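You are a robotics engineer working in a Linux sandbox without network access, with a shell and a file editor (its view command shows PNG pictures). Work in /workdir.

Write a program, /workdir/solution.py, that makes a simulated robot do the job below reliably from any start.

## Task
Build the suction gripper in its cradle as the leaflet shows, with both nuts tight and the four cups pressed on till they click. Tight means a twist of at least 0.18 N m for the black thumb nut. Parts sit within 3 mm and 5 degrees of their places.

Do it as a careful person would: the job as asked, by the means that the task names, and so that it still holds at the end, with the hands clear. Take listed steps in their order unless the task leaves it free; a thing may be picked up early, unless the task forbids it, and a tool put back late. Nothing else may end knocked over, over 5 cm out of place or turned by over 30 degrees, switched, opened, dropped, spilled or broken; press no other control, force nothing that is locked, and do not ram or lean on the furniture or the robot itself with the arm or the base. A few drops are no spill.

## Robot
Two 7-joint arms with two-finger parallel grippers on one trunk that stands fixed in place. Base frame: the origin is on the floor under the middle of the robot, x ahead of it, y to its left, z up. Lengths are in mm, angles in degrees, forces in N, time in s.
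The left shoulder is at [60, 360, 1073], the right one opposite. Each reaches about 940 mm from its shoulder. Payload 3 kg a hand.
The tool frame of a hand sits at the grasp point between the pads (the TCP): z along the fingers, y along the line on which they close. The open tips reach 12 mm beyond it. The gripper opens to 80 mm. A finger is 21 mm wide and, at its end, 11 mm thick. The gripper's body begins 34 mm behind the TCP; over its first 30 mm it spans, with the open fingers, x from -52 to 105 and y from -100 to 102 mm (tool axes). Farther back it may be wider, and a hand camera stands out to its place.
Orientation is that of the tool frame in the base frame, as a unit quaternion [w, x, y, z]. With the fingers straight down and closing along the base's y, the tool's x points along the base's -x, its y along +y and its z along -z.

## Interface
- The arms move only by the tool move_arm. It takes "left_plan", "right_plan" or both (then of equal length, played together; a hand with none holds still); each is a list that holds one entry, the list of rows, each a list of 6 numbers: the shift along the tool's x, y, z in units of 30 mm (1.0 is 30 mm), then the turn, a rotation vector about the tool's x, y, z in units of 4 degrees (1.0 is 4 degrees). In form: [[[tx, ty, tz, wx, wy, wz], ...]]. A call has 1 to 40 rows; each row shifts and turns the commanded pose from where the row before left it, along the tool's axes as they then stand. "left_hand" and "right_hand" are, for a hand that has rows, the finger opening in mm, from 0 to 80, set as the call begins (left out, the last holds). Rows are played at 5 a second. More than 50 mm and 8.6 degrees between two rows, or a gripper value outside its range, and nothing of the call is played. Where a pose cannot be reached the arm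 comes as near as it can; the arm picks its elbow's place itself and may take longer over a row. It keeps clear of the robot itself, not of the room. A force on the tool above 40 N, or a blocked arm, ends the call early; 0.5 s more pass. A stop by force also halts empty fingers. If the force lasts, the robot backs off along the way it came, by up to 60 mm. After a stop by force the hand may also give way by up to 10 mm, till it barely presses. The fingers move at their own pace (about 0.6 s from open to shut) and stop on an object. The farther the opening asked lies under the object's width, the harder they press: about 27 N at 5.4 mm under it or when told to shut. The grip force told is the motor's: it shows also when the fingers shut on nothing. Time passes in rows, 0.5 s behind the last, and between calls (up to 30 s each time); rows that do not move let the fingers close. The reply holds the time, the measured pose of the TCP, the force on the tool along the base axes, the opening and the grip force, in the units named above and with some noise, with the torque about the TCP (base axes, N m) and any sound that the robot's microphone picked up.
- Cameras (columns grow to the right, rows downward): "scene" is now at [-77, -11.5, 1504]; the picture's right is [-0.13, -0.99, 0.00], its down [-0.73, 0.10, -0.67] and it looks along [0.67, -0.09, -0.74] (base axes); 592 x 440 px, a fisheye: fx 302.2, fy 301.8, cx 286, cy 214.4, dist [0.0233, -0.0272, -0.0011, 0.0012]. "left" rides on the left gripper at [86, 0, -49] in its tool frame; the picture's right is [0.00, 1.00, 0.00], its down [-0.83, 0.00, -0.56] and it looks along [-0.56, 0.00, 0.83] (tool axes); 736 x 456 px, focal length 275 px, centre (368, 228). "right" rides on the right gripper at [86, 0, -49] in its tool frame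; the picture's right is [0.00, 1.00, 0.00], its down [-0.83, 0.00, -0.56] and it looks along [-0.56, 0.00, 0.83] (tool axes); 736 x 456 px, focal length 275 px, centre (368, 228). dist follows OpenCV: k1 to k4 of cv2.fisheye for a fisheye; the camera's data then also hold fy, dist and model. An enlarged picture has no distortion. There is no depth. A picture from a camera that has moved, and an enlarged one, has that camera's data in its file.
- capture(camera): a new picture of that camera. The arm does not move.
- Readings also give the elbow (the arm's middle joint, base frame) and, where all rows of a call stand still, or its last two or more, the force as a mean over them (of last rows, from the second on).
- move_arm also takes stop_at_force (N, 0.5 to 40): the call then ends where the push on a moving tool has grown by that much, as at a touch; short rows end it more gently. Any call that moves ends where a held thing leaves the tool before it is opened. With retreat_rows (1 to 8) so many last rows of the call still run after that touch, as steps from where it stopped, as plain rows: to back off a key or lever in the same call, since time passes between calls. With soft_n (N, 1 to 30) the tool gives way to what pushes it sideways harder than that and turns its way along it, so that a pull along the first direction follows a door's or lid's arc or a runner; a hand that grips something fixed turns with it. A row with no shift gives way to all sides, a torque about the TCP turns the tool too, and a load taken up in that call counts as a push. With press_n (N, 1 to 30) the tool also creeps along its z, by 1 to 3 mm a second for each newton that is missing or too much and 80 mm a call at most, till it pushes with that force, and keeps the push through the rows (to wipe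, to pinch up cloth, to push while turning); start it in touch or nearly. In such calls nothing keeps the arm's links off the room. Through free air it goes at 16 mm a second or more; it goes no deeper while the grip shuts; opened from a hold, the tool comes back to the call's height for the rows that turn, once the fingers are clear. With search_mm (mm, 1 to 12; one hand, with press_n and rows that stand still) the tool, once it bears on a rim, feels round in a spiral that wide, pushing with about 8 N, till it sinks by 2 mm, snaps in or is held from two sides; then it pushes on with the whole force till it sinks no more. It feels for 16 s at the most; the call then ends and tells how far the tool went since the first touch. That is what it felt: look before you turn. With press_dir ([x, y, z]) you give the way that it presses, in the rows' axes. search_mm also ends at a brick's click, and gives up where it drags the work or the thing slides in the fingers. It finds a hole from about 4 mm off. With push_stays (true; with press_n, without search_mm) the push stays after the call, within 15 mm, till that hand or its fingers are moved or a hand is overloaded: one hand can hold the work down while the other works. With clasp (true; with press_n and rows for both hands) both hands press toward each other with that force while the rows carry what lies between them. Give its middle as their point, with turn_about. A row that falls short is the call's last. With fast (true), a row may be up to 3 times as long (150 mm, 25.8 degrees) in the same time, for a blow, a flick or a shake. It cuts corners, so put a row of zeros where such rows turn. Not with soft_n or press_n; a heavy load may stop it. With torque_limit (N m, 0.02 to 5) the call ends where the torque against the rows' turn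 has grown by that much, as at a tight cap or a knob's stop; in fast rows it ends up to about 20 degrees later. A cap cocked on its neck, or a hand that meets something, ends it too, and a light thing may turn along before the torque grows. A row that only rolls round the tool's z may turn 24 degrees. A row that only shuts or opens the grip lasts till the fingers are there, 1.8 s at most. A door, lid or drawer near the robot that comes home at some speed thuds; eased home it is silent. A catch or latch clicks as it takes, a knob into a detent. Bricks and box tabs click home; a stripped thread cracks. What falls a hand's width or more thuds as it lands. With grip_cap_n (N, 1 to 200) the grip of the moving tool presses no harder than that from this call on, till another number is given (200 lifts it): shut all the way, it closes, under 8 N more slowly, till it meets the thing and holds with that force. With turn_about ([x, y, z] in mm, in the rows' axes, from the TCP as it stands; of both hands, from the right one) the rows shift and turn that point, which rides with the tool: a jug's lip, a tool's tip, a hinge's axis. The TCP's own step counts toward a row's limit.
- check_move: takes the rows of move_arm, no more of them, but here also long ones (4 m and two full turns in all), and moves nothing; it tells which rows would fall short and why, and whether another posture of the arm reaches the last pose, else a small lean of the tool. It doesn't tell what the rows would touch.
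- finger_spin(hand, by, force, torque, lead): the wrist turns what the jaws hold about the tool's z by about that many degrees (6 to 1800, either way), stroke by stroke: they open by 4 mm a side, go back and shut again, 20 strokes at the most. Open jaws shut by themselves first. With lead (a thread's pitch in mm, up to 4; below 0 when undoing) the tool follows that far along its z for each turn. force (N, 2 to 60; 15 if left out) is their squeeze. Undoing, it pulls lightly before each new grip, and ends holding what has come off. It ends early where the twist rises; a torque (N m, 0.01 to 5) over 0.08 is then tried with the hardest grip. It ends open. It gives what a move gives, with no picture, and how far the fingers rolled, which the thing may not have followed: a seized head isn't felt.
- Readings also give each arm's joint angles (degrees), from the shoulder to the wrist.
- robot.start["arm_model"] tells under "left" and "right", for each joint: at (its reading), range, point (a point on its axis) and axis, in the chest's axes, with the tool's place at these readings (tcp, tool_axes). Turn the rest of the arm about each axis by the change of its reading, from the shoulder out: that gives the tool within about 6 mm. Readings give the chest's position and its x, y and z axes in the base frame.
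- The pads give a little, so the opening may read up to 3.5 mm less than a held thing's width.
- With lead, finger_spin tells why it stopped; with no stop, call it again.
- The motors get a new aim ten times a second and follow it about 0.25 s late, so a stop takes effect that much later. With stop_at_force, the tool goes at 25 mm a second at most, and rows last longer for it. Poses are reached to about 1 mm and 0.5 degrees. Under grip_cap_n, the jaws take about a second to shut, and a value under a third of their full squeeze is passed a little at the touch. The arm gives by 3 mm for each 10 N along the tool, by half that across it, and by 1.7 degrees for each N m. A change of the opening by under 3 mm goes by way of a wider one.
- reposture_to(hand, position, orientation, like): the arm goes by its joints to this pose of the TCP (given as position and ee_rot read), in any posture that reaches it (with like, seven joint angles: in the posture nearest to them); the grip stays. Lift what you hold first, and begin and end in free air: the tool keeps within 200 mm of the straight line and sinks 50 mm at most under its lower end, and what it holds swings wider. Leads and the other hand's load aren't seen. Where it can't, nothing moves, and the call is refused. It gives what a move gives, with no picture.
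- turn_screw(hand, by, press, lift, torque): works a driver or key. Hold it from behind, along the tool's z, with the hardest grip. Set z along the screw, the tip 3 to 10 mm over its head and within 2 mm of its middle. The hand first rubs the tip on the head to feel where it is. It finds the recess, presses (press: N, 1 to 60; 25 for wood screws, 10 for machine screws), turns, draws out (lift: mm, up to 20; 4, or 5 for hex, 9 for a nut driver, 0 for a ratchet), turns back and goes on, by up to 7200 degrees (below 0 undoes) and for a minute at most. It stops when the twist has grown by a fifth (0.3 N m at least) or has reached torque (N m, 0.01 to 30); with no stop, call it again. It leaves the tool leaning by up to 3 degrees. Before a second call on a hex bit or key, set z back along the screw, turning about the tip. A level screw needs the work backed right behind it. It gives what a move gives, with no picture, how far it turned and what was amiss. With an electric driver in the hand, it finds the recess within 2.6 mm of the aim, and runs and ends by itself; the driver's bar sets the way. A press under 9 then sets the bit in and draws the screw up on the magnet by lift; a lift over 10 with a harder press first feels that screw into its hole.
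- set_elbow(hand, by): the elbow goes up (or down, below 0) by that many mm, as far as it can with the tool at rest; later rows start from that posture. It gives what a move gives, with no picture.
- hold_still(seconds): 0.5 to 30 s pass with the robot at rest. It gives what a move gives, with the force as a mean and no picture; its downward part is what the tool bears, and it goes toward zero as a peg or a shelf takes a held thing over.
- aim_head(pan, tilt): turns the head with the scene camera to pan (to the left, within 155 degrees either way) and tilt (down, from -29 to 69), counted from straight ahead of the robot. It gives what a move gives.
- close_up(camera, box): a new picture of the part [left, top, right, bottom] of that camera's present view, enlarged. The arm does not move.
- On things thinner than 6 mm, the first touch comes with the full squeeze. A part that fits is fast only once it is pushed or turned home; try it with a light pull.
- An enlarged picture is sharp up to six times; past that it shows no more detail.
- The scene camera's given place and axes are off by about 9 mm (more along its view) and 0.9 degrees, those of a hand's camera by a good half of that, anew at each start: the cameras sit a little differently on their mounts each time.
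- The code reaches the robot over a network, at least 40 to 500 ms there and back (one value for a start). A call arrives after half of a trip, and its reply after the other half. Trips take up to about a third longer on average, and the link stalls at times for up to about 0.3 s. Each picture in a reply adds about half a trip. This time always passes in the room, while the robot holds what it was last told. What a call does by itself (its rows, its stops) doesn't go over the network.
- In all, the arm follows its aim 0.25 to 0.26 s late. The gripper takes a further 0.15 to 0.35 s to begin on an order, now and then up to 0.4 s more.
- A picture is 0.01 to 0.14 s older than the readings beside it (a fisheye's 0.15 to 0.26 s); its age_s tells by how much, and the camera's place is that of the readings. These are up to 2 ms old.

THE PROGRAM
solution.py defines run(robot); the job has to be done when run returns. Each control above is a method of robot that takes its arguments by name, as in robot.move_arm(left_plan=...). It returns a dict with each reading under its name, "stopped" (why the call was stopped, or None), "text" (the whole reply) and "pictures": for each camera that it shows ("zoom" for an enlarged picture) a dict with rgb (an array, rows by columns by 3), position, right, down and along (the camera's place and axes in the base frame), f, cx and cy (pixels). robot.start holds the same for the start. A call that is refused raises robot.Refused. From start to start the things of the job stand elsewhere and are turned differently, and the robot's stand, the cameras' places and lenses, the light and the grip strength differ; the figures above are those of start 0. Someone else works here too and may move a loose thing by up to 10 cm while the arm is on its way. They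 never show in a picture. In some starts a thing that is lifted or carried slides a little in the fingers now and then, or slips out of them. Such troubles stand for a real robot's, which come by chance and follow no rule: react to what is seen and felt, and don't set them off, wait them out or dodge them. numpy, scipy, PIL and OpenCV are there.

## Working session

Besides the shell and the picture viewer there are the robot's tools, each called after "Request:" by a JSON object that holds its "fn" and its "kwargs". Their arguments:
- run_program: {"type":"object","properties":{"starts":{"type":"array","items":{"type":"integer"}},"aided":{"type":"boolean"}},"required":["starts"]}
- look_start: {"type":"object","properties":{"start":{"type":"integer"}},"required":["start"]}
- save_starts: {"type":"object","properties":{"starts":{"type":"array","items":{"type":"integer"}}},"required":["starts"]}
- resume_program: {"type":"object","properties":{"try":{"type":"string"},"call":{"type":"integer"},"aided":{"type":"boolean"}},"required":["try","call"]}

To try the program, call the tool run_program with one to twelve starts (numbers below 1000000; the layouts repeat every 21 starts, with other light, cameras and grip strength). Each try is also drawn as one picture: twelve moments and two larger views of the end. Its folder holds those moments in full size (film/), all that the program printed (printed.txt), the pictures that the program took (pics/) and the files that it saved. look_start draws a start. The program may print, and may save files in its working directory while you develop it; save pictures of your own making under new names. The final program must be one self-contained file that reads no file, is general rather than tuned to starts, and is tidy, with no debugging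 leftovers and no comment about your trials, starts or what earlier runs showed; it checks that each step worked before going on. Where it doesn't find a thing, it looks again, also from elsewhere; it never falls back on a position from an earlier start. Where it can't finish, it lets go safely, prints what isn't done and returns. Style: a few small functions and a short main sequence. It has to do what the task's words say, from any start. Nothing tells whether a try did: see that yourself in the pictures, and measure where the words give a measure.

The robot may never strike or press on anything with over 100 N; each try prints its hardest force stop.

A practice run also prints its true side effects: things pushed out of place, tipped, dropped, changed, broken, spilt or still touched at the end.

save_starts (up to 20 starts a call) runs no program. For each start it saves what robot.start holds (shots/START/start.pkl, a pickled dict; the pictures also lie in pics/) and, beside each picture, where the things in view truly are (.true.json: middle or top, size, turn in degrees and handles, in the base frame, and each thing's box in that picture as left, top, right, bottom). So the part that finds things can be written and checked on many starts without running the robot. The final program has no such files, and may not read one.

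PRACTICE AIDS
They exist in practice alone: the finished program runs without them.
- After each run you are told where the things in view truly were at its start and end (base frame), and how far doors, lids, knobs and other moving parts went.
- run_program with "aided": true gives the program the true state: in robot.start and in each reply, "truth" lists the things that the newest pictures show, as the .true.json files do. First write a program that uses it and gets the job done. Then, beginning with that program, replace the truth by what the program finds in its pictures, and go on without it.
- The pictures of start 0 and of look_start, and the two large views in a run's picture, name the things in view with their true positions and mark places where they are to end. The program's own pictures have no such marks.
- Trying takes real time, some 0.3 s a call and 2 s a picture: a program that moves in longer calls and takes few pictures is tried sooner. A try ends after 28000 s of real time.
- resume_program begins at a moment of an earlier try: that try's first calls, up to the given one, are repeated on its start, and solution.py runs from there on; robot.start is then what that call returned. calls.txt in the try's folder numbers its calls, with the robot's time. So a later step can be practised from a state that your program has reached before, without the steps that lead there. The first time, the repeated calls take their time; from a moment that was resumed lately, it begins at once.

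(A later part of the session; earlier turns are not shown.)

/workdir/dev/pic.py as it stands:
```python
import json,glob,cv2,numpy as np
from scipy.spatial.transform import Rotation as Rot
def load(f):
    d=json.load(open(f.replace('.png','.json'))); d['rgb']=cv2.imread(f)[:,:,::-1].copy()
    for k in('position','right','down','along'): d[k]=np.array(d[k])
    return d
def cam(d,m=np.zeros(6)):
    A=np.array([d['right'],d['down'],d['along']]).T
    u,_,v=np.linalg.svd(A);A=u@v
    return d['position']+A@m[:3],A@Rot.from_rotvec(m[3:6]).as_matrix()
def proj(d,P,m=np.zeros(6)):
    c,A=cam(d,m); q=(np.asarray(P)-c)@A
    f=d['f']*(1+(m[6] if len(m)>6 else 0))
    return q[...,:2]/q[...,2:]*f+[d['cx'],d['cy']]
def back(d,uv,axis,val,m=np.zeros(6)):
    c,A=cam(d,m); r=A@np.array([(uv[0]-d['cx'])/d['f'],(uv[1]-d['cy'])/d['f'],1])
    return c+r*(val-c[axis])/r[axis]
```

```bash
cd /workdir && cat dev/debug.py dev/lg.sh dev/build.sh dev/offline.py dev/plantest.py; dev/lg.sh 017_start0 230 | head -90
```

```text
np.set_printoptions(precision=2, suppress=True, linewidth=250)
import time as _t
_t0, _c0 = _t.time(), _t.process_time()
_state = dict(wait=0, clock=0, pics=0, calls=0, truth={})
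_run, _print = run, print


def print(*a):
    def f(x):
        if isinstance(x, (float, np.floating)): return "%.2f" % x
        if isinstance(x, tuple): return "(" + ",".join(map(f, x)) + ")"
        if isinstance(x, list): return "[" + " ".join(map(f, x)) + "]"
        return str(x)
    _lines.append("%4.0f c%d p%d [w%.0f r%.0f u%.0f] " % (_state["clock"], _state["calls"], _state["pics"], _t.time() - _t0, _state["wait"], _t.process_time() - _c0) + " ".join(map(f, a)))
    open("log.txt", "a").write(_lines[-1] + "\n")


_lines = []
log = print


def truth(p):
    t = _state.get("seen") or []
    x = min(t, key=lambda x: np.linalg.norm(np.array(x["centre"]) - p), default=None)
    return x and "T:%s %d,%d,%d t%d" % (x["name"][-3:], *x["centre"], x["tilt"])


class Spy:
    def __init__(self, robot):
        self._r, self.start, self.Refused = robot, robot.start, robot.Refused
        self._views = []

    def __getattr__(self, name):
        def call(**k):
            t = _t.time()
            r = getattr(self._r, name)(**k)
            _state["wait"] += _t.time() - t
            open("times.txt", "a").write("%d %s %.1f %.1f\n" % (_state["calls"] + 1, name, r.get("clock", _state["clock"]) - _state["clock"], _t.time() - t))
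            _state["calls"] += 1
            if r.get("truth"): _state["truth"] = r["truth"]
            if name == "close_up": _state["seen"] = r.get("truth")
            _state["clock"] = r.get("clock", _state["clock"])
            if name == "close_up": _state["pics"] += 1
            for l in r["text"].split("\n"):
                if l.startswith("heard") or "short" in l or "reach" in l: print("   !", l[:200])
            if r["stopped"] and "as much as was asked" not in r["stopped"] and name == "move_arm": print("   !", r["stopped"][:200])
            return r
        return call


_picture = Hand.picture
_meta = []


def _pic(self, target, span):
    import json
    v = _picture(self, target, span)
    held = self.load and [self.load.kind.name, self.load.held.p.tolist(), self.load.held.R.tolist()]
    open("views.jsonl", "a").write(json.dumps(dict(n=_state["pics"], hand=self.name, tcp=self.pose.p.tolist(), R=self.pose.R.tolist(), given=[v.given.p.tolist(), v.given.R.tolist()],
         mount=self.mount.tolist(), target=np.asarray(target).tolist(), opening=self.reading("opening"), held=held, truth=_state.get("seen"),
         wood=None if self.wood is None else self.wood.tolist(), cradle=self.cradle and [self.cradle.p.tolist(), self.cradle.R.tolist()])) + "\n")
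    return v


Hand.picture = _pic


def run(robot):
    import traceback
    try:
        _run(Spy(robot))
    except Exception:
        print(traceback.format_exc())
        _print(traceback.format_exc()[-200:])
    _print("\n".join(l[:140] for l in _lines if any(k in l for k in ("Trying", "finished", "built")))[-700:])
#!/bin/sh
# dev/lg.sh run [width]
sed 's/ c[0-9]* \(p[0-9]*\) \[w[0-9]* r[0-9]* u[0-9]*\]/ \1/' /workdir/runs/$1/log.txt | grep -v '^ *File\|^ *~\|^    [a-z_]' | cut -c1-${2:-200}
#!/bin/sh
# debug build: dev/build.sh [extra files]; final build: dev/build.sh final
cd /workdir
if [ "$1" = final ]; then cat dev/src/*.py | grep -v '^ *log(' > solution.py; else cat dev/src/*.py dev/debug.py "$@" > solution.py; fi
python3 -m py_compile solution.py && wc -l solution.py
import sys,glob,json,time; sys.path.insert(0,'/workdir/dev')
import pic
exec(''.join(open(f).read() for f in sorted(glob.glob('/workdir/dev/src/*.py'))))
np.set_printoptions(precision=2,suppress=True,linewidth=170)
def draw(view,items,at=None,span=None,size=240):
    im=np.nan_to_num(view.image).astype(np.uint8)[:,:,::-1].copy()
    sc=1; o=np.zeros(2)
    if at is not None:
        h=span/2*view.f/np.linalg.norm(at-view.camera.p); c=view.pixels(at); sc=size/2/h; o=c-h
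        im=cv2.warpAffine(im,np.array([[sc,0,-o[0]*sc],[0,sc,-o[1]*sc]]),(size,size))
    for kind,where,txt in items:
        P,_,_=kind.outline(where,view); uv=(view.pixels(P)-o)*sc
        for u in uv: cv2.circle(im,(int(u[0]*8),int(u[1]*8)),5,(0,255,0),-1,shift=3)
        cv2.putText(im,txt,(2,12) if at is not None else tuple(uv.mean(0).astype(int)),0,.4,(255,0,255),1)
    return im
def sheet(ims,cols,f='/tmp/a.png'):
    ims=list(ims); ims+= [np.zeros_like(ims[0])]*(-len(ims)%cols)
    cv2.imwrite(f,np.vstack([np.hstack(ims[i:i+cols]) for i in range(0,len(ims),cols)]))
import pickle
KN={'bar':BAR,'nut':NUT,'sleeve':SLEEVE,'cup':CUP}
KIND={k.name:k for k in KINDS}
def P2(x): return x and Pose(*map(np.array,x))
class Run:
    def __init__(s,name):
        s.d='/workdir/runs/'+name
        s.meta={m['n']:m for m in map(json.loads,open(s.d+'/views.jsonl'))}
        s.files=sorted(glob.glob(s.d+'/pics/*zoom.png'),key=lambda f:int(f.split('/')[-1].split('_')[0]))
    def view(s,n,mount=None):
        m=s.meta[n]; v=View(pic.load(s.files[n-1]),P2(m['given']),np.array(m['mount']) if mount is None else mount)
        v.tcp=Pose(np.array(m['tcp']),np.array(m['R'])); v.m=m; v.cradle=P2(m['cradle']); v.wood=m['wood'] and np.array(m['wood']); v.target=np.array(m['target'])
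        if m['held']: v.kind=KIND[m['held'][0]]; v.held=P2(m['held'][1:])
        else:
            for f in fingers(m['opening']-3)+fingers(m['opening']+3): v.blank(v.tcp.apply(f*(1.15,1,1)+UP))
        return v
exec(open('/workdir/dev/offline.py').read())
class Rob: pass
def layout(s):
    T={}
    for f in glob.glob(f'/workdir/shots/{s}/pics/*.true.json'):
        for t in json.load(open(f))['things']: T[(t['name'],tuple(t['centre']))]=t
    return list(T.values())
def setup(s,lying=None):
    r=Rob(); r.start=pickle.load(open(f'/workdir/shots/{s}/start.pkl','rb'))
    T=layout(s); b=Bench()
    beam=[t for t in T if 'beam' in t['name']]
    c=beam[0]['centre'] if beam else {0:(714,-129),18:(714,12)}[s]
    b.cradle=pose(c[0],c[1],TABLE)
    l=b.cradle.inverse().apply(b.SPOTS); x,y=l[...,0],l[...,1]
    b.bare=(b.SPOTS[...,0]>520)&(abs(y)<650)&(x<450)&~((abs(x)<88)&(abs(y)<119))&~((x>260)&(abs(y)<220))&~((abs(x-85)<52)&(abs(y-260)<52))&~((abs(x-72)<64)&(abs(y+285)<64))
    for t in T:
        n=t['name'].split()[-1]
        if n in KN:
            k=KN[n]; tl=t['tilt'] if t['tilt']>15 else 0
            R=turn('z',t['yaw']+90*(k is BAR) if lying is None or not tl else lying)@turn('x',tl)
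            b.loose.append(Part(k,k.resting(R,*t['centre'][:2],748 if t['foot_top_z'][0]>745 else 740)))
    hands=[Hand(r,b,n) for n in('left','right')]
    for h in hands: h.cradle=b.cradle
    return b,hands
def lean(R): return tilt(-R[:,2])
def sim(s,lying=None):
    b,hands=setup(s,lying); out=[]; t0=time.time()
    for q in [q for q in b.loose if q.kind is not BAR and shut_in(hands,q,q)]:
        h=min(hands,key=lambda h:np.linalg.norm(h.shoulder-q.middle))
        p=relay_plan(h,hands,q,q.kind.seats,b.ground(but=q)); out.append(f'<{q.kind.name} {(q.middle-b.cradle.p).round()[:2]} {p and round(lean(p.hold.tool.R))}>')
        if p: b.forget(q); b.loose.append(Part(q.kind,pose(*p.spot,TABLE)))
    for k in KINDS:
        seats=list(k.seats); n=0
        while seats and n<10:
            n+=1
            p=best_plan(hands,hands,[q for q in b.loose if q.kind is k],seats)
            if not p: out.append(f'NOPLAN {k.name} {[(q.middle-b.cradle.p).round() for q in b.loose if q.kind is k]}'); break
            g=b.ground(but=p.part); b.loose.remove(p.part)
            if p.seat:
                seats.remove(p.seat); b.mounted.append(Part(k,b.cradle@pose(*p.seat))); out.append(f'{k.name.split()[-1][0]}{p.hand.name[0].upper()}{lean(p.hold.tool.R):.0f}')
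            else:
                e,t=onto_spot(p.hand,p.hold,p.spot,g)
                b.loose.append(Part(k,pose(*p.spot,TABLE,bearing(t.R[:,0]))))
                out.append(f'[{k.name.split()[-1][0]}{p.hand.name[0].upper()}{lean(p.hold.tool.R):.0f}>{lean((t@p.hold.held.inverse()).R):.0f}/{tilt(t.R[:,2]):.0f} @{p.spot[0]:.0f},{p.spot[1]:.0f}]')
    print(s,'%.0fs'%(time.time()-t0),' '.join(out),flush=True)
if __name__=='__main__':
    for s in map(int,sys.argv[1:]): sim(s)
 169 p28 SURVEY [(cup,[623 -388],0.86,1) (cup,[891 -334],0.83,0) (cup,[601 -482],0.81,0) (bar,[659 -579],0.75,2) (bar,[673 289],0.72,2) (cup,[708 -337],0.71,71) (eve,[562 15],0.70,1) (eve,[594 101],0.60,1) (nut,[671 -309],0.53,1) 
 182 p30 locate sleeve 0.86 3 [844.29 -14.67 748.31] 0.37 T:eve 844,-15,749 t0
 182 p30 CLEAR sleeve right None
 198 p32 locate cup bar 0.75 2 [ 659.34 -579.21  759.34] 0.91 T:bar 660,-579,760 t0
 198 p32 PLAN cup bar right ((0,-78,44),None,21,0,54,154)
 210 p34 seat 0.79 [-0.06 -0.03  0.1 ]
 215 p35 unmoved 0.86 [0.3  0.17 0.15] T:bar 660,-579,760 t0
 219 p35 grasp [-0.45  0.34  0.1 ] None
 221 p35 shut 21.50 26.90 [0.10 0.10 0.10]
 226 p36 load 0.75 [ 0.17 -0.18 -0.34 -0.04  0.12 -0.1 ] [ 712.02 -207.8   839.04] T:bar 712,-208,839 t0
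 231 p36   hover [0.5  0.25 0.04]
 235 p36   felt [1.1  0.25 1.04] [-0.20 -0.20 -0.10] stopped
 251 p38 on_pin cup bar 0.72 [  1.06 -77.59  43.72] 0.09 -0.22 T:bar 715,-207,804 t0
 266 p40 locate cup bar 0.73 2 [674.13 288.99 760.13] 1.42 T:bar 674,289,760 t0
 266 p40 PLAN cup bar left ((0,78,44),None,22,0,-87,174)
 279 p42 seat 0.78 [-0.19  0.49 -0.07]
 284 p43 unmoved 0.71 [0.5  0.17 0.24] T:bar 674,289,760 t0
 288 p43 grasp [ 0.1   0.74 -0.5 ] None
 290 p43 shut 21.20 27.10 [-0.10 0.30 -0.40]
 296 p44 load 0.74 [ 0.47  0.07 -0.76  0.01  0.28 -0.02] [711.3  -50.11 837.85] T:bar 712,-50,837 t0
 301 p44   hover [0.16 0.79 0.26]
 306 p44   felt [ 0.46 -0.11  0.26] [0.00 -0.50 0.10] stopped
 322 p46 on_pin cup bar 0.74 [ 0.27 77.98 43.66] 0.13 -0.07 T:bar 714,-51,804 t0
 333 p48 locate thumb nut 0.69 2 [697.89  34.   748.1 ] 1.25 T:nut 698,34,748 t0
 333 p48 PLAN thumb nut left ((0,78,56),None,4,0,-3,77)
 346 p50 seat 0.85 [-0.01  0.56 -0.12]
 351 p51 unmoved 0.72 [ 0.22  0.13 -0.11] T:nut 698,34,748 t0
 355 p51 grasp [-0.86  0.51  0.1 ] None
 357 p51 shut 26.40 26.60 [-0.40 0.00 0.50]
 360 p52 load 0.67 [-0.12  0.1  -0.27 -0.01 -0.22 -0.  ] [713.77 -49.54 825.67] T:nut 714,-49,825 t0
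 364 p52   hover [ 0.26 -0.96 -0.61]
 366 p52   felt [ 0.76 -0.66  5.89] [-0.70 -0.40 0.40] stopped
 367 p52   hover [-0.74 -0.46 -1.6 ]
 369 p52   felt [ 0.16 -0.36  5.89] [-1.70 -0.60 -0.20] stopped
 434 p52 spin 1060.00 None [714.2 -50.1 815.9]
 498 p52 spin 900.00 None [714.1 -50.6 814.3]
 534 p52 spin 209.00 the twist at the wrist rose to the torque asked for [714.  -50.6 815.1]
 547 p54 on_pin thumb nut 0.64 [ 0.87 78.4  55.89] 0.04 -0.02 T:bar 714,-51,804 t0
 562 p56 locate thumb nut 0.69 2 [ 672.93 -308.51  747.5 ] 0.67 T:nut 673,-308,748 t0
 562 p56 PLAN thumb nut right ((0,-78,56),None,20,0,70,177)
 574 p58 seat 0.84 [ 0.21  0.65 -0.07]
 577 p59 unmoved 0.71 [ 0.39 -0.06 -0.44] T:nut 673,-308,748 t0
 582 p59 grasp [-0.56 -0.06 -0.5 ] None
 584 p59 shut 26.70 27.00 [-0.50 0.80 -0.40]
 588 p60 load 0.68 [-0.15 -0.08 -0.02 -0.04 -0.64  0.  ] [ 714.45 -208.07  825.72] T:nut 714,-208,826 t0
 592 p60   hover [-0.3   0.39 -0.16]
 594 p60   felt [-0.    0.19  5.94] [0.40 0.60 -0.50] stopped
 660 p60 spin 1070.00 None [ 713.1 -208.2  816.3]
 722 p60 spin 900.00 None [ 713.1 -208.3  815. ]
 759 p60 spin 209.00 the twist at the wrist rose to the torque asked for [ 714.  -209.3  814.1]
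 770 p62 on_pin thumb nut 0.64 [ -0.23 -78.88  55.61] 0.13 0.11 T:bar 714,-208,804 t0
 782 p64 locate sleeve 0.84 2 [ 561.16 -239.35  748.09] 0.40 T:eve 561,-239,749 t0
 782 p64 PLAN sleeve right ((-60,-78,56),None,4,0,1,273)
 795 p66 seat 0.87 [ 0.74 -0.13 -0.09]
 800 p67 unmoved 0.86 [ 0.09 -0.06  0.01] T:eve 561,-239,749 t0
 804 p67 grasp [-1.47  1.15 -1.1 ] None
 806 p67 shut 14.20 26.90 [0.00 0.30 1.20]
 809 p68 load 0.84 [-0.08 -0.06 -0.23 -0.08 -0.46  0.  ] [ 654.75 -208.    845.22] T:eve 655,-208,845 t0
 813 p68   hover [ 0.91 -0.    0.55]
 819 p68   felt [ 0.61 -0.6   0.35] [0.90 0.30 0.70] stopped
 832 p70 on_pin sleeve 0.78 [-59.   -78.53  56.05] 0.28 0.11 T:eve 655,-208,805 t0
 849 p72 locate sleeve 0.89 2 [563.23  13.89 749.09] 0.34 T:eve 563,14,749 t0
 849 p72 PLAN sleeve left ((-60,78,56),None,5,0,5,181)
 861 p74 seat 0.83 [-0.32 -1.92 -0.16]
 866 p75 unmoved 0.90 [0.03 0.13 0.03] T:eve 563,14,749 t0
 871 p75 grasp [ 0.85 -0.83 -0.6 ] None
 873 p75 shut 15.00 26.90 [0.70 -0.20 0.10]
 876 p76 load 0.92 [-0.21  0.01 -0.88  0.01 -0.26  0.  ] [653.56 -54.07 846.87] T:eve 654,-54,846 t0
 880 p76   hover [ 0.16  0.05 -0.02]
 885 p76   felt [1.46 0.75 0.28] [-0.50 -0.50 -0.10] stopped
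 899 p78 on_pin sleeve 0.82 [-59.18  76.79  56.15] 0.17 -0.02 T:eve 655,-53,805 t0
 916 p80 locate sleeve 0.85 3 [596.11  99.12 748.58] 0.20 T:eve 596,99,749 t0
 916 p80 PLAN sleeve right ((60,78,56),None,11,0,4,87)
 929 p82 seat 0.84 [ 0.6  -0.39 -0.21]
 934 p83 unmoved 0.90 [ 0.18 -0.23 -0.01] T:eve 596,99,749 t0
 938 p83 grasp [-0.18  0.21 -0.4 ] None
 940 p83 shut 14.30 27.30 [0.80 0.80 0.30]
 944 p84 load 0.84 [-0.29 -0.15 -0.38  0.01 -0.7  -0.  ] [775.05 -50.75 846.78] T:eve 775,-51,846 t0
 948 p84   hover [ 0.65  0.29 -0.61]
 954 p84   felt [0.85 0.09 0.49] [-0.70 -0.80 0.60] stopped
 967 p86 on_pin sleeve 0.81 [60.75 77.64 56.08] 0.24 0.11 T:eve 774,-52,805 t0
1141 p122 Not finished: no sleeve was found within reach.
```

View /workdir/start0/pics/000_scene.png

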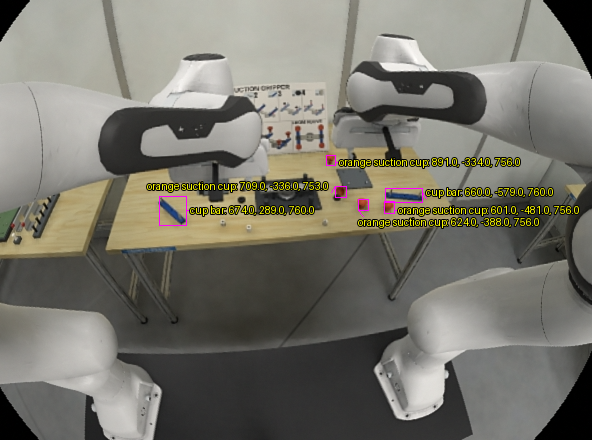

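```bash
cd /workdir && ls runs/017_start0 runs/017_start0/film | head -40; for s in 3 5 6; do echo == $s; dev/lg.sh 017_start$s 200 | grep -v 'hover\|unmoved 0.[6-9]\|seat 0\.[7-9]\|spin' | head -60; done
```

```text
runs/017_start0:
calls.txt
film
film.png
log.txt
pics
printed.txt
solution.py
times.txt
views.jsonl

runs/017_start0/film:
00_0s.png
01_38s.png
02_62s.png
03_104s.png
04_139s.png
05_192s.png
06_245s.png
07_316s.png
08_498s.png
09_761s.png
10_947s.png
11_1152s.png
== 3
 161 p28 SURVEY [(cup,[549 -228],0.81,1) (cup,[560 -17],0.81,1) (cup,[904 -218],0.77,1) (bar,[674 -163],0.71,1) (cup,[732 -280],0.58,2) (bar,[892 329],0.34,88) (eve,[608 153],0.64,1) (eve,[653 335],0.
 171 p30 locate cup bar 0.74 2 [ 674.56 -163.2   759.41] 0.79 T:bar 674,-163,760 t0
 171 p30 PLAN cup bar right ((0,-78,44),None,23,0,-58,147)
 190 p33 unmoved 0.12 [ 0.03 -0.18  0.08] T:bar 657,-188,760 t0
 190 p33 Trying again: the cup bar has been moved.
 224 p37 locate cup bar 0.65 2 [ 657.5  -187.65  759.63] 0.88 T:bar 657,-188,760 t0
 224 p37 PLAN cup bar right ((0,-78,44),None,12,0,-59,170)
 248 p40 grasp [ 0.81 -0.52  0.3 ] None
 249 p40 shut 21.30 40.20 [0.80 -0.70 1.60]
 252 p40    ! stopped in row 8 (right hand): the held thing left the tool; the commanded pose is now the measured one
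 252 p40 Trying again: the cup bar has left the fingers.
 311 p46 on_pin cup bar 0.21 [  0.31 -78.7   43.58] 0.13 -0.44 T:eam 714,12,775 t0
 555 p82 Not finished: no cup bar was found within reach.
== 5
 154 p28 SURVEY [(cup,[753 -227],0.85,0) (cup,[705 -363],0.84,0) (cup,[895 -198],0.84,1) (bar,[631 -183],0.84,1) (cup,[925 -397],0.82,1) (bar,[657 192],0.65,2) (eve,[846 343],0.67,0) (eve,[610 -49],0.
 166 p30 locate cup bar 0.82 2 [ 631.42 -182.13  759.09] 0.45 T:bar 631,-182,760 t0
 166 p30 PLAN cup bar right ((0,-78,44),None,11,0,46,193)
 187 p33 grasp [-0.28  2.03  1.4 ] None
 188 p33 shut 21.40 33.00 [-0.30 0.30 0.10]
 194 p34 load 0.74 [ 0.84 -0.35  0.48  0.32  0.16 -0.26] [ 748.32 -102.63  835.32] T:bar 749,-102,836 t0
 202 p34   felt [ 0.23 -0.9   2.04] [-0.60 -0.50 -0.20] stopped
 205 p34   felt [ 0.73 -0.2   2.14] [-0.30 0.00 -0.50] stopped
 218 p34   press 10 {'search_mm': 3} [ 750.4 -108.8  799. ] [1.10 2.30 1.70]
 218 p34   searched [-0.07 -7.9   0.14]
 234 p36 on_pin cup bar 0.79 [  0.18 -78.16  44.05] 0.12 0.37 T:bar 749,-101,804 t0
 250 p38 locate cup bar 0.77 2 [656.86 191.36 759.21] 0.63 T:bar 657,191,760 t0
 250 p38 PLAN cup bar left ((0,78,44),None,12,0,39,172)
 273 p41 grasp [ 0.32 -0.19 -0.4 ] None
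 275 p41 shut 21.40 33.50 [0.70 -0.10 -0.20]
 278 p42 load 0.71 [ 0.14  0.08 -0.19 -0.2  -0.2   0.1 ] [747.92  55.6  837.29] T:bar 748,56,837 t0
 288 p42   felt [ 0.8  -0.58  0.55] [-0.40 0.10 -0.70] stopped
 303 p44 on_pin cup bar 0.70 [ 0.1  78.7  44.21] 0.36 0.05 T:bar 750,55,804 t0
 319 p46 locate thumb nut 0.71 2 [ 690.93 -437.31  747.09] 0.38 T:nut 691,-437,748 t0
 319 p46 PLAN thumb nut right ((0,-78,56),None,14,0,7,157)
 341 p49 grasp [ 1.57  0.59 -1.2 ] None
 343 p49 shut 26.30 32.70 [-0.20 -0.30 -0.70]
 347 p50 load 0.74 [-0.09  0.04  0.03 -0.03  1.29  0.  ] [750.58 -99.72 823.46] T:nut 750,-100,823 t0
 352 p50   felt [-0.99 -1.04  6.84] [2.60 0.20 -0.40] stopped
 355 p50   felt [0.11 0.36 6.74] [-0.70 0.40 0.20] stopped
 541 p52 on_pin thumb nut 0.67 [ -0.04 -78.92  55.97] 0.15 0.10 T:bar 749,-102,804 t0
 667 p72 locate thumb nut 0.68 2 [639.07 344.69 747.39] 0.82 T:nut 639,345,748 t0
 667 p72 PLAN thumb nut left ((0,78,56),None,13,0,2,212)
 688 p75 grasp [-0.02  0.17  1.2 ] None
 690 p75 shut 27.00 33.20 [-0.10 0.20 -0.50]
 694 p76 load 0.63 [-0.09 -0.14  0.37 -0.03 -0.1  -0.  ] [748.39  51.96 824.43] T:nut 749,52,825 t0
 700 p76   felt [0.44 1.5  6.19] [-0.30 -0.30 0.40] stopped
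 703 p76   felt [-0.06  0.1   6.39] [1.10 0.80 0.60] stopped
 883 p78 on_pin thumb nut 0.64 [-0.34 78.08 55.75] 0.07 0.18 T:bar 750,55,804 t0
 900 p80 locate sleeve 0.86 3 [612.23 -47.48 748.14] 0.83 T:eve 612,-48,749 t0
 900 p80 PLAN sleeve right ((-60,-78,56),None,6,0,31,157)
 920 p83 grasp [ 1.09 -0.92 -0.7 ] None
 922 p83 shut 14.80 33.20 [-0.90 -0.40 0.30]
 925 p84 load 0.90 [-0.07  0.03  0.36 -0.08 -0.    0.  ] [ 689.45 -101.36  847.14] T:eve 689,-101,847 t1
 935 p84   felt [0.17 0.22 0.47] [0.30 -0.40 0.40] stopped
 949 p86 on_pin sleeve 0.79 [-59.74 -77.66  55.75] 0.01 0.10 T:eve 689,-101,805 t0
 965 p88 locate sleeve 0.83 2 [763.85 127.87 748.22] 0.34 T:eve 764,128,749 t0
 965 p88 PLAN sleeve left ((-60,78,56),None,18,0,-27,52)
 986 p91 grasp [ 0.03  0.85 -0.3 ] None
 987 p91 shut 14.60 33.20 [0.10 -0.10 -0.10]
 990 p92 load 0.89 [-0.15 -0.14 -0.2  -0.07 -0.93 -0.  ] [690.55  55.43 846.5 ] T:eve 691,55,846 t0
 995 p92   felt [ 0.27 -0.57 26.16] [-0.90 1.00 0.00] stopped
1004 p92    ! stopped in row 8 (left hand): it sank and bears again, or is held from two sides; the commanded pose is now the measured one
1004 p92   press 10 {'search_mm': 3} [688.4  55.4 811.2] [1.60 0.20 0.10]
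1004 p92   searched [-1.93 -0.07  0.36]
1017 p94 on_pin sleeve 0.79 [-60.71  79.12  55.71] 0.23 0.18 T:eve 688,55,805 t0
1028 p96 locate sleeve 0.85 2 [847.07 343.41 748.6 ] 0.24 T:eve 847,343,749 t0
1028 p96 PLAN sleeve left ((60,78,56),None,34,10,1,29)
1048 p99 grasp [ 0.38 -0.06 -0.53] None
1050 p99 shut 14.40 33.10 [-0.30 1.10 0.40]
1054 p100 load 0.84 [-0.15 -0.13 -0.08  0.02  0.14 -0.  ] [811.37  54.47 846.51] T:eve 811,55,846 t0
1064 p100   felt [ 1.11 -0.61  0.16] [0.20 -0.10 0.90] stopped
1078 p102 on_pin sleeve 0.80 [60.92 78.04 55.94] 0.08 0.18 T:eve 810,55,805 t0
1232 p138 Not finished: no sleeve was found within reach.
== 6
 172 p28 SURVEY [(cup,[818 -225],0.86,1) (bar,[663 247],0.74,1) (cup,[757 -379],0.66,1) (cup,[664 -346],0.66,1) (cup,[650 -264],0.63,0) (bar,[667 -143],0.57,1) (eve,[611 225],0.76,0) (eve,[677 146],0.
 188 p30 locate sleeve 0.88 4 [677.42 146.43 756.43] 0.39 T:eve 677,146,757 t0
 188 p30 CLEAR sleeve left None
 203 p32 locate sleeve 0.89 2 [847.13 166.9  747.59] 90.96 T:eve 847,167,747 t90
 203 p32 CLEAR sleeve left None
 217 p34 locate cup bar 0.83 2 [663.35 246.54 759.76] 0.35 T:bar 663,247,760 t0
 217 p34 PLAN cup bar left ((0,78,44),None,10,0,10,178)
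 241 p37 grasp [-0.13 -0.06 -0.6 ] None
 243 p37 shut 21.40 19.70 [0.00 0.00 -0.50]
 246 p37    ! stopped in row 12 (left hand): the held thing left the tool; the commanded pose is now the measured one
 246 p37 Trying again: the cup bar has left the fingers.
 306 p43 on_pin cup bar 0.22 [-1.86 78.65 44.64] 0.39 0.33 T:eam 749,47,775 t0
 318 p45 locate cup bar 0.77 2 [685.96 214.38 759.51] 0.47 T:bar 686,215,760 t0
 318 p45 PLAN cup bar left ((0,78,44),None,9,0,25,150)
 343 p48 grasp [-0.85 -0.14  0.7 ] None
 344 p48 shut 21.30 20.20 [0.10 0.40 -1.00]
 347 p48    ! stopped in row 7 (left hand): the held thing left the tool; the commanded pose is now the measured one
 347 p48 Trying again: the cup bar has left the fingers.
 401 p54 on_pin cup bar 0.21 [ 0.03 78.52 44.46] 0.52 0.03 T:eam 749,47,775 t0
 412 p56 locate cup bar 0.78 2 [684.59 213.35 759.73] 0.55 T:bar 684,214,760 t0
 412 p56 PLAN cup bar left ((0,78,44),None,9,0,26,151)
 435 p59 grasp [-0.58  0.42 -0.1 ] None
 437 p59 shut 21.30 20.00 [-0.60 0.40 -0.60]
 440 p60 load 0.76 [ 0.27 -0.14 -0.83  0.18 -0.09 -0.12] [749.52 126.73 837.13] T:bar 750,127,837 t0
 449 p60   felt [ 0.76 -0.39  0.93] [0.60 0.00 0.00] stopped
 465 p62 on_pin cup bar 0.76 [ 0.94 77.9  44.29] 0.51 -0.05 T:bar 750,125,804 t0
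 482 p64 locate cup bar 0.67 2 [ 666.05 -142.65  758.88] 1.02 T:bar 666,-143,760 t0
 482 p64 PLAN cup bar right ((0,-78,44),None,13,0,-74,148)
 496 p66 seat 0.64 [ 0.06 -0.32 -0.19]
 508 p67 grasp [0.27 0.72 0.2 ] None
 510 p67 shut 21.60 20.00 [-0.70 0.60 0.50]
 513 p68 load 0.62 [ 1.15 -0.33  0.57  0.14  0.74 -0.15] [748.28 -31.79 836.03] T:bar 749,-32,836 t0
 520 p68   felt [ 0.76  0.42 18.02] [0.50 0.60 0.40] stopped
 526 p68    ! stopped in row 8 (right hand): it sank and bears again, or is held from two sides; the commanded pose is now the measured one
 526 p68   press 10 {'search_mm': 3} [750.8 -34.4 801.2] [0.40 0.40 1.80]
 526 p68   searched [ 0.96 -3.98 -0.48]
 542 p70 on_pin cup bar 0.27 [ -0.42 -76.07  56.47] 0.30 0.35 T:bar 750,-9,801 t84
 801 p106 Not finished: no cup bar was found within reach.
```

```bash
cd /workdir && for s in 7 8 12 13; do echo == $s; dev/lg.sh 017_start$s 170 | grep -v 'hover\|unmoved 0.[6-9]\|seat 0\.[7-9]\|spin 1060\|spin 900\|load 0.[6-9]\| shut' | head -70; done
```

```text
== 7
 176 p28 SURVEY [(cup,[624 -493],0.83,1) (cup,[834 -258],0.80,1) (cup,[923 -493],0.78,1) (bar,[676 146],0.67,1) (bar,[684 -303],0.63,1) (cup,[857 -410],0.46,70) (eve,[825
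 193 p30 locate cup bar 0.70 2 [676.73 146.18 759.46] 0.29 T:bar 677,146,760 t0
 193 p30 PLAN cup bar left ((0,78,44),None,14,0,-37,140)
 216 p33 grasp [ 0.07 -0.25 -0.3 ] None
 221 p33    ! stopped in row 8 (left hand): the held thing left the tool; the commanded pose is now the measured one
 221 p33 Trying again: the cup bar has left the fingers.
 278 p39 on_pin cup bar 0.19 [-0.78 78.62 43.81] 0.34 -0.40 T:eam 714,-129,775 t0
 291 p41 locate cup bar 0.70 2 [669.78 146.04 759.49] 0.22 T:bar 670,146,760 t0
 291 p41 PLAN cup bar left ((0,78,44),None,14,0,-41,146)
 315 p44 grasp [ 0.03  1.36 -1.7 ] None
 333 p45   felt [-0.29  0.19  0.27] [0.30 0.20 1.00] None
 350 p47 on_pin cup bar 0.73 [ 0.08 77.06 43.64] 0.20 -0.30 T:bar 714,-53,804 t0
 368 p49 locate cup bar 0.67 2 [ 683.68 -303.99  756.75] 0.63 T:bar 684,-304,760 t0
 368 p49 PLAN cup bar right ((0,-78,44),None,46,10,130,195)
 387 p52 unmoved 0.49 [-0.21 -0.46  0.38] T:bar 684,-304,760 t0
 392 p52 grasp [-1.62 -0.29  0.06] None
 402 p53 load 0.59 [ 0.71  0.04 -3.41 -0.09  0.08  0.23] [ 712.62 -208.17  840.72] T:bar 712,-208,840 t0
 411 p53   felt [0.38 0.24 2.28] [0.20 -0.60 0.30] stopped
 429 p53   press 10 {'search_mm': 3} [ 716.6 -208.   801.9] [-6.40 -4.40 8.70]
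 429 p53   searched [1.58 0.34 1.68]
 446 p55 on_pin cup bar 0.53 [  1.25 -77.3   44.42] 0.49 -0.96 T:bar 715,-207,804 t0
 463 p57 locate thumb nut 0.69 2 [744.18  31.53 747.6 ] 0.50 T:nut 744,32,748 t0
 463 p57 PLAN thumb nut left ((0,78,56),None,4,0,-4,35)
 487 p60 grasp [ 0.02 -0.18  0.3 ] None
 492 p61 Trying again: the thumb nut did not go onto its pin.
 492 p61 Trying again: no place to put the thumb nut down.
 492 p61 Trying again: no place to put the thumb nut down.
 492 p61 Trying again: no place to put the thumb nut down.
 499 p61 Trying again: the thumb nut has left the fingers.
 566 p67 locate thumb nut 0.64 2 [ 650.23 -412.03  747.96] 0.90 T:nut 650,-412,748 t0
 566 p67 PLAN thumb nut right ((0,-78,56),None,9,0,5,199)
 590 p70 grasp [0.35 0.96 0.1 ] None
 603 p71   felt [ 0.32 -0.06  6.76] [-1.60 0.60 1.20] stopped
 669 p71 spin 1070.00 None [ 712.9 -209.3  815.5]
 768 p71 spin 209.00 the twist at the wrist rose to the torque asked for [ 713.6 -209.3  812.3]
 780 p73 on_pin thumb nut 0.66 [ -0.24 -78.25  55.95] 0.08 -0.35 T:bar 713,-208,804 t0
1018 p109 Not finished: no thumb nut was found within reach.
== 8
 171 p28 SURVEY [(cup,[815 -213],0.85,1) (cup,[878 -258],0.84,1) (cup,[744 -440],0.83,1) (cup,[602 -401],0.82,1) (bar,[623 -247],0.73,1) (bar,[620 141],0.40,1) (eve,[845 
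 185 p30 locate cup bar 0.70 2 [621.08 141.01 758.56] 0.49 T:bar 621,141,760 t0
 185 p30 PLAN cup bar right ((0,78,44),None,12,0,-36,42)
 210 p33 grasp [-0.92 -0.03  0.  ] None
 226 p34   felt [ 0.44 -0.33  0.97] [0.30 -1.00 -0.40] stopped
 242 p36 on_pin cup bar 0.73 [ 0.91 77.33 43.81] 0.44 -0.26 T:bar 715,19,804 t0
 255 p38 locate cup bar 0.77 2 [ 622.78 -246.27  759.47] 0.65 T:bar 623,-246,760 t0
 255 p38 PLAN cup bar right ((0,-78,44),None,13,0,-75,217)
 282 p41 grasp [-0.19 -0.18  0.7 ] None
 294 p42   felt [ 1.19  0.16 19.37] [0.00 0.20 0.50] stopped
 300 p42   felt [-0.71 -0.04  1.47] [0.20 0.30 -0.40] stopped
 316 p44 on_pin cup bar 0.74 [  0.23 -77.94  43.87] 0.30 -0.12 T:bar 714,-137,804 t0
 334 p46 locate thumb nut 0.69 2 [641.18 274.65 747.36] 0.91 T:nut 641,275,748 t0
 334 p46 PLAN thumb nut left ((0,78,56),None,11,0,-7,204)
 357 p49 grasp [-0.62  0.58  0.2 ] None
 370 p50   felt [ 1.   -0.05  5.94] [0.10 0.50 -0.80] stopped
 373 p50   felt [-0.6  -0.15  6.14] [0.20 0.10 0.30] stopped
 549 p50 spin 209.00 the twist at the wrist rose to the torque asked for [713.6  18.5 812.8]
 563 p52 on_pin thumb nut 0.64 [-1.41 77.67 55.58] 0.08 -0.06 T:bar 714,19,804 t0
 818 p88 Not finished: no thumb nut was found within reach.
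== 12
 157 p28 SURVEY [(cup,[586 -58],0.76,1) (bar,[655 440],0.74,2) (cup,[599 -301],0.68,1) (cup,[883 -122],0.66,0) (cup,[928 -206],0.51,0) (bar,[741 -113],0.42,2) (eve,[716 2
 172 p30 locate cup bar 0.70 2 [654.5  440.18 759.49] 0.67 T:bar 655,440,760 t0
 172 p30 PLAN cup bar left ((0,78,44),None,16,0,-22,192)
 192 p33 grasp [-0.1  -0.18 -0.8 ] None
 206 p34   felt [0.55 0.33 0.47] [0.50 0.80 -0.20] stopped
 221 p36 on_pin cup bar 0.71 [ 0.06 78.28 43.8 ] 0.18 -0.46 T:bar 714,161,804 t0
 346 p56 locate cup bar 0.66 2 [ 741.04 -112.91  759.38] 0.92 T:bar 741,-113,760 t0
 346 p56 PLAN cup bar right ((0,-78,44),None,11,0,-46,69)
 359 p58 seat 0.69 [-0.29  0.26 -0.06]
 369 p59 bump [-0.14  0.51  3.7 ] [1.60 0.30 -1.10] [0.00 0.01 -0.02]
 369 p59 Trying again: the hand met something beside the cup bar.
 400 p63 locate cup bar 0.57 2 [ 741.05 -112.81  759.54] 0.89 T:bar 741,-113,760 t0
 400 p63 PLAN cup bar right ((0,-78,44),None,15,0,133,69)
 412 p65 seat 0.69 [-0.05  0.17 -0.07]
 419 p66 bump [ 0.45 -0.19  3.8 ] [0.20 -0.20 0.70] [0.03 -0.01 0.01]
 419 p66 Trying again: the hand met something beside the cup bar.
 701 p106 locate cup bar 0.63 2 [ 741.11 -112.91  759.41] 0.85 T:bar 741,-113,760 t0
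 701 p106 PLAN cup bar right ((0,-78,44),None,71,0,-47,69)
 714 p108 seat 0.67 [-0.37  0.26 -0.07]
 724 p109 bump [0.09 0.31 3.1 ] [-0.20 -0.50 0.50] [-0.05 0.00 0.01]
 724 p109 Trying again: the hand met something beside the cup bar.
 861 p131 locate cup bar 0.64 2 [ 741.1  -113.01  759.28] 0.87 T:bar 741,-113,760 t0
 861 p131 PLAN cup bar right ((0,-78,44),None,75,0,133,69)
 880 p134 bump [-0.3   0.91  3.4 ] [-0.20 0.80 -0.20] [-0.01 -0.02 0.02]
 880 p134 Trying again: the hand met something beside the cup bar.
1118 p174 locate cup bar 0.62 2 [ 741.03 -112.92  759.39] 0.75 T:bar 741,-113,760 t0
1118 p174 PLAN cup bar right ((0,-78,44),None,131,0,-47,69)
1130 p176 seat 0.69 [-0.3   0.31 -0.02]
1140 p177 bump [0.47 0.12 3.4 ] [-0.50 0.20 0.20] [0.02 0.00 -0.01]
1140 p177 Trying again: the hand met something beside the cup bar.
1433 p217 locate cup bar 0.58 2 [ 741.24 -112.96  759.88] 0.80 T:bar 741,-113,760 t0
1433 p217 PLAN cup bar right ((0,-78,44),None,135,0,133,69)
1454 p220 bump [0.66 0.06 3.4 ] [-0.50 0.30 0.50] [0.05 0.01 -0.02]
1454 p220 Trying again: the hand met something beside the cup bar.
1757 p260 locate cup bar 0.43 2 [ 738.27 -114.44  761.19] 0.55 T:bar 741,-113,760 t0
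1757 p260 PLAN cup bar right ((0,-78,44),None,191,0,-47,72)
1777 p263 unmoved 0.59 [ 0.44 -0.1  -0.27] T:bar 741,-113,760 t0
1781 p263 bump [-0.67  0.24  3.5 ] [0.50 -0.30 0.60] [-0.01 0.01 0.05]
1781 p263 Trying again: the hand met something beside the cup bar.
2082 p303 locate cup bar 0.63 2 [ 741.26 -113.17  759.65] 0.69 T:bar 741,-113,760 t0
2082 p303 PLAN cup bar right ((0,-78,44),None,195,0,133,69)
2096 p305 seat 0.68 [-0.26  0.2  -0.08]
2103 p306 bump [0.14 0.07 3.6 ] [-0.30 0.60 -0.30] [0.01 0.03 -0.03]
2103 p306 Trying again: the hand met something beside the cup bar.
2145 p310 locate cup bar 0.54 2 [ 741.14 -112.88  759.31] 0.91 T:bar 741,-113,760 t0
2145 p310 PLAN cup bar right ((0,-78,44),None,251,0,-47,69)
2159 p312 seat 0.69 [-0.18  0.26 -0.05]
2169 p313 bump [-0.34 -0.02  3.4 ] [-0.40 0.40 0.80] [-0.02 -0.01 0.01]
2169 p313 Trying again: the hand met something beside the cup bar.
2208 p317 locate cup bar 0.46 2 [ 741.04 -112.5   759.22] 0.83 T:bar 741,-113,760 t0
2208 p317 PLAN cup bar right ((0,-78,44),None,267,0,134,69)
2222 p319 seat 0.64 [-0.05  0.33 -0.05]
2230 p320 bump [ 0.36 -0.1   3.4 ] [0.40 0.40 -0.60] [0.03 -0.01 0.04]
2230 p320 Trying again: the hand met something beside the cup bar.
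2271 p324 locate cup bar 0.56 2 [ 741.26 -112.87  759.47] 0.74 T:bar 741,-113,760 t0
2271 p324 PLAN cup bar right ((0,-78,44),None,311,0,-47,69)
2295 p327 bump [-0.76  0.87  3.4 ] [-0.90 0.20 -0.50] [0.00 -0.02 0.04]
2295 p327 Trying again: the hand met something beside the cup bar.
2434 p349 locate cup bar 0.49 2 [ 741.33 -112.95  760.09] 0.44 T:bar 741,-113,760 t0
2434 p349 PLAN cup bar right ((0,-78,44),None,315,0,133,69)
2447 p351 seat 0.68 [-0.37  0.1  -0.02]
2454 p352 bump [0.47 0.05 3.6 ] [-0.10 0.10 0.30] [0.02 0.00 0.01]
2454 p352 Trying again: the hand met something beside the cup bar.
2488 p356 locate cup bar 0.53 2 [ 741.39 -112.86  759.29] 0.74 T:bar 741,-113,760 t0
2488 p356 PLAN cup bar right ((0,-78,44),None,371,0,-47,69)
2500 p358 seat 0.65 [-0.09  0.32  0.02]
2510 p359 bump [-0.29 -0.04  3.4 ] [-1.20 0.10 0.40] [0.03 -0.01 -0.04]
2510 p359 Trying again: the hand met something beside the cup bar.
2539 p363 locate cup bar 0.55 2 [ 741.27 -112.94  760.1 ] 0.43 T:bar 741,-113,760 t0
2539 p363 PLAN cup bar right ((0,-78,44),None,375,0,134,69)
== 13
 170 p28 SURVEY [(cup,[667 -481],0.81,1) (cup,[863 -251],0.79,1) (cup,[841 -469],0.77,1) (bar,[642 86],0.76,1) (bar,[723 -248],0.66,1) (cup,[607 -344],0.66,0) (eve,[714 3
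 182 p30 locate cup bar 0.74 2 [ 723.81 -248.21  758.63] 0.46 T:bar 723,-248,760 t0
 182 p30 PLAN cup bar right ((0,-78,44),None,27,0,151,120)
 196 p32 seat 0.68 [-0.19  0.04 -0.13]
 205 p33 bump [-0.41 -0.49  3.5 ] [0.00 -1.00 0.40] [0.00 0.01 0.00]
 205 p33 Trying again: the hand met something beside the cup bar.
 248 p37 locate cup bar 0.68 2 [ 723.8  -247.89  758.88] 1.44 T:bar 723,-248,760 t0
 248 p37 PLAN cup bar right ((0,-78,44),None,41,10,-29,149)
 274 p40 grasp [-0.62  0.85 -0.56] None
 288 p41   felt [ 0.61 -0.06 -0.1 ] [0.40 0.10 0.10] stopped
 305 p43 on_pin cup bar 0.54 [  0.46 -78.24  43.52] 0.49 0.76 T:bar 714,-136,804 t0
 567 p79 Not finished: no cup bar was found within reach.
```

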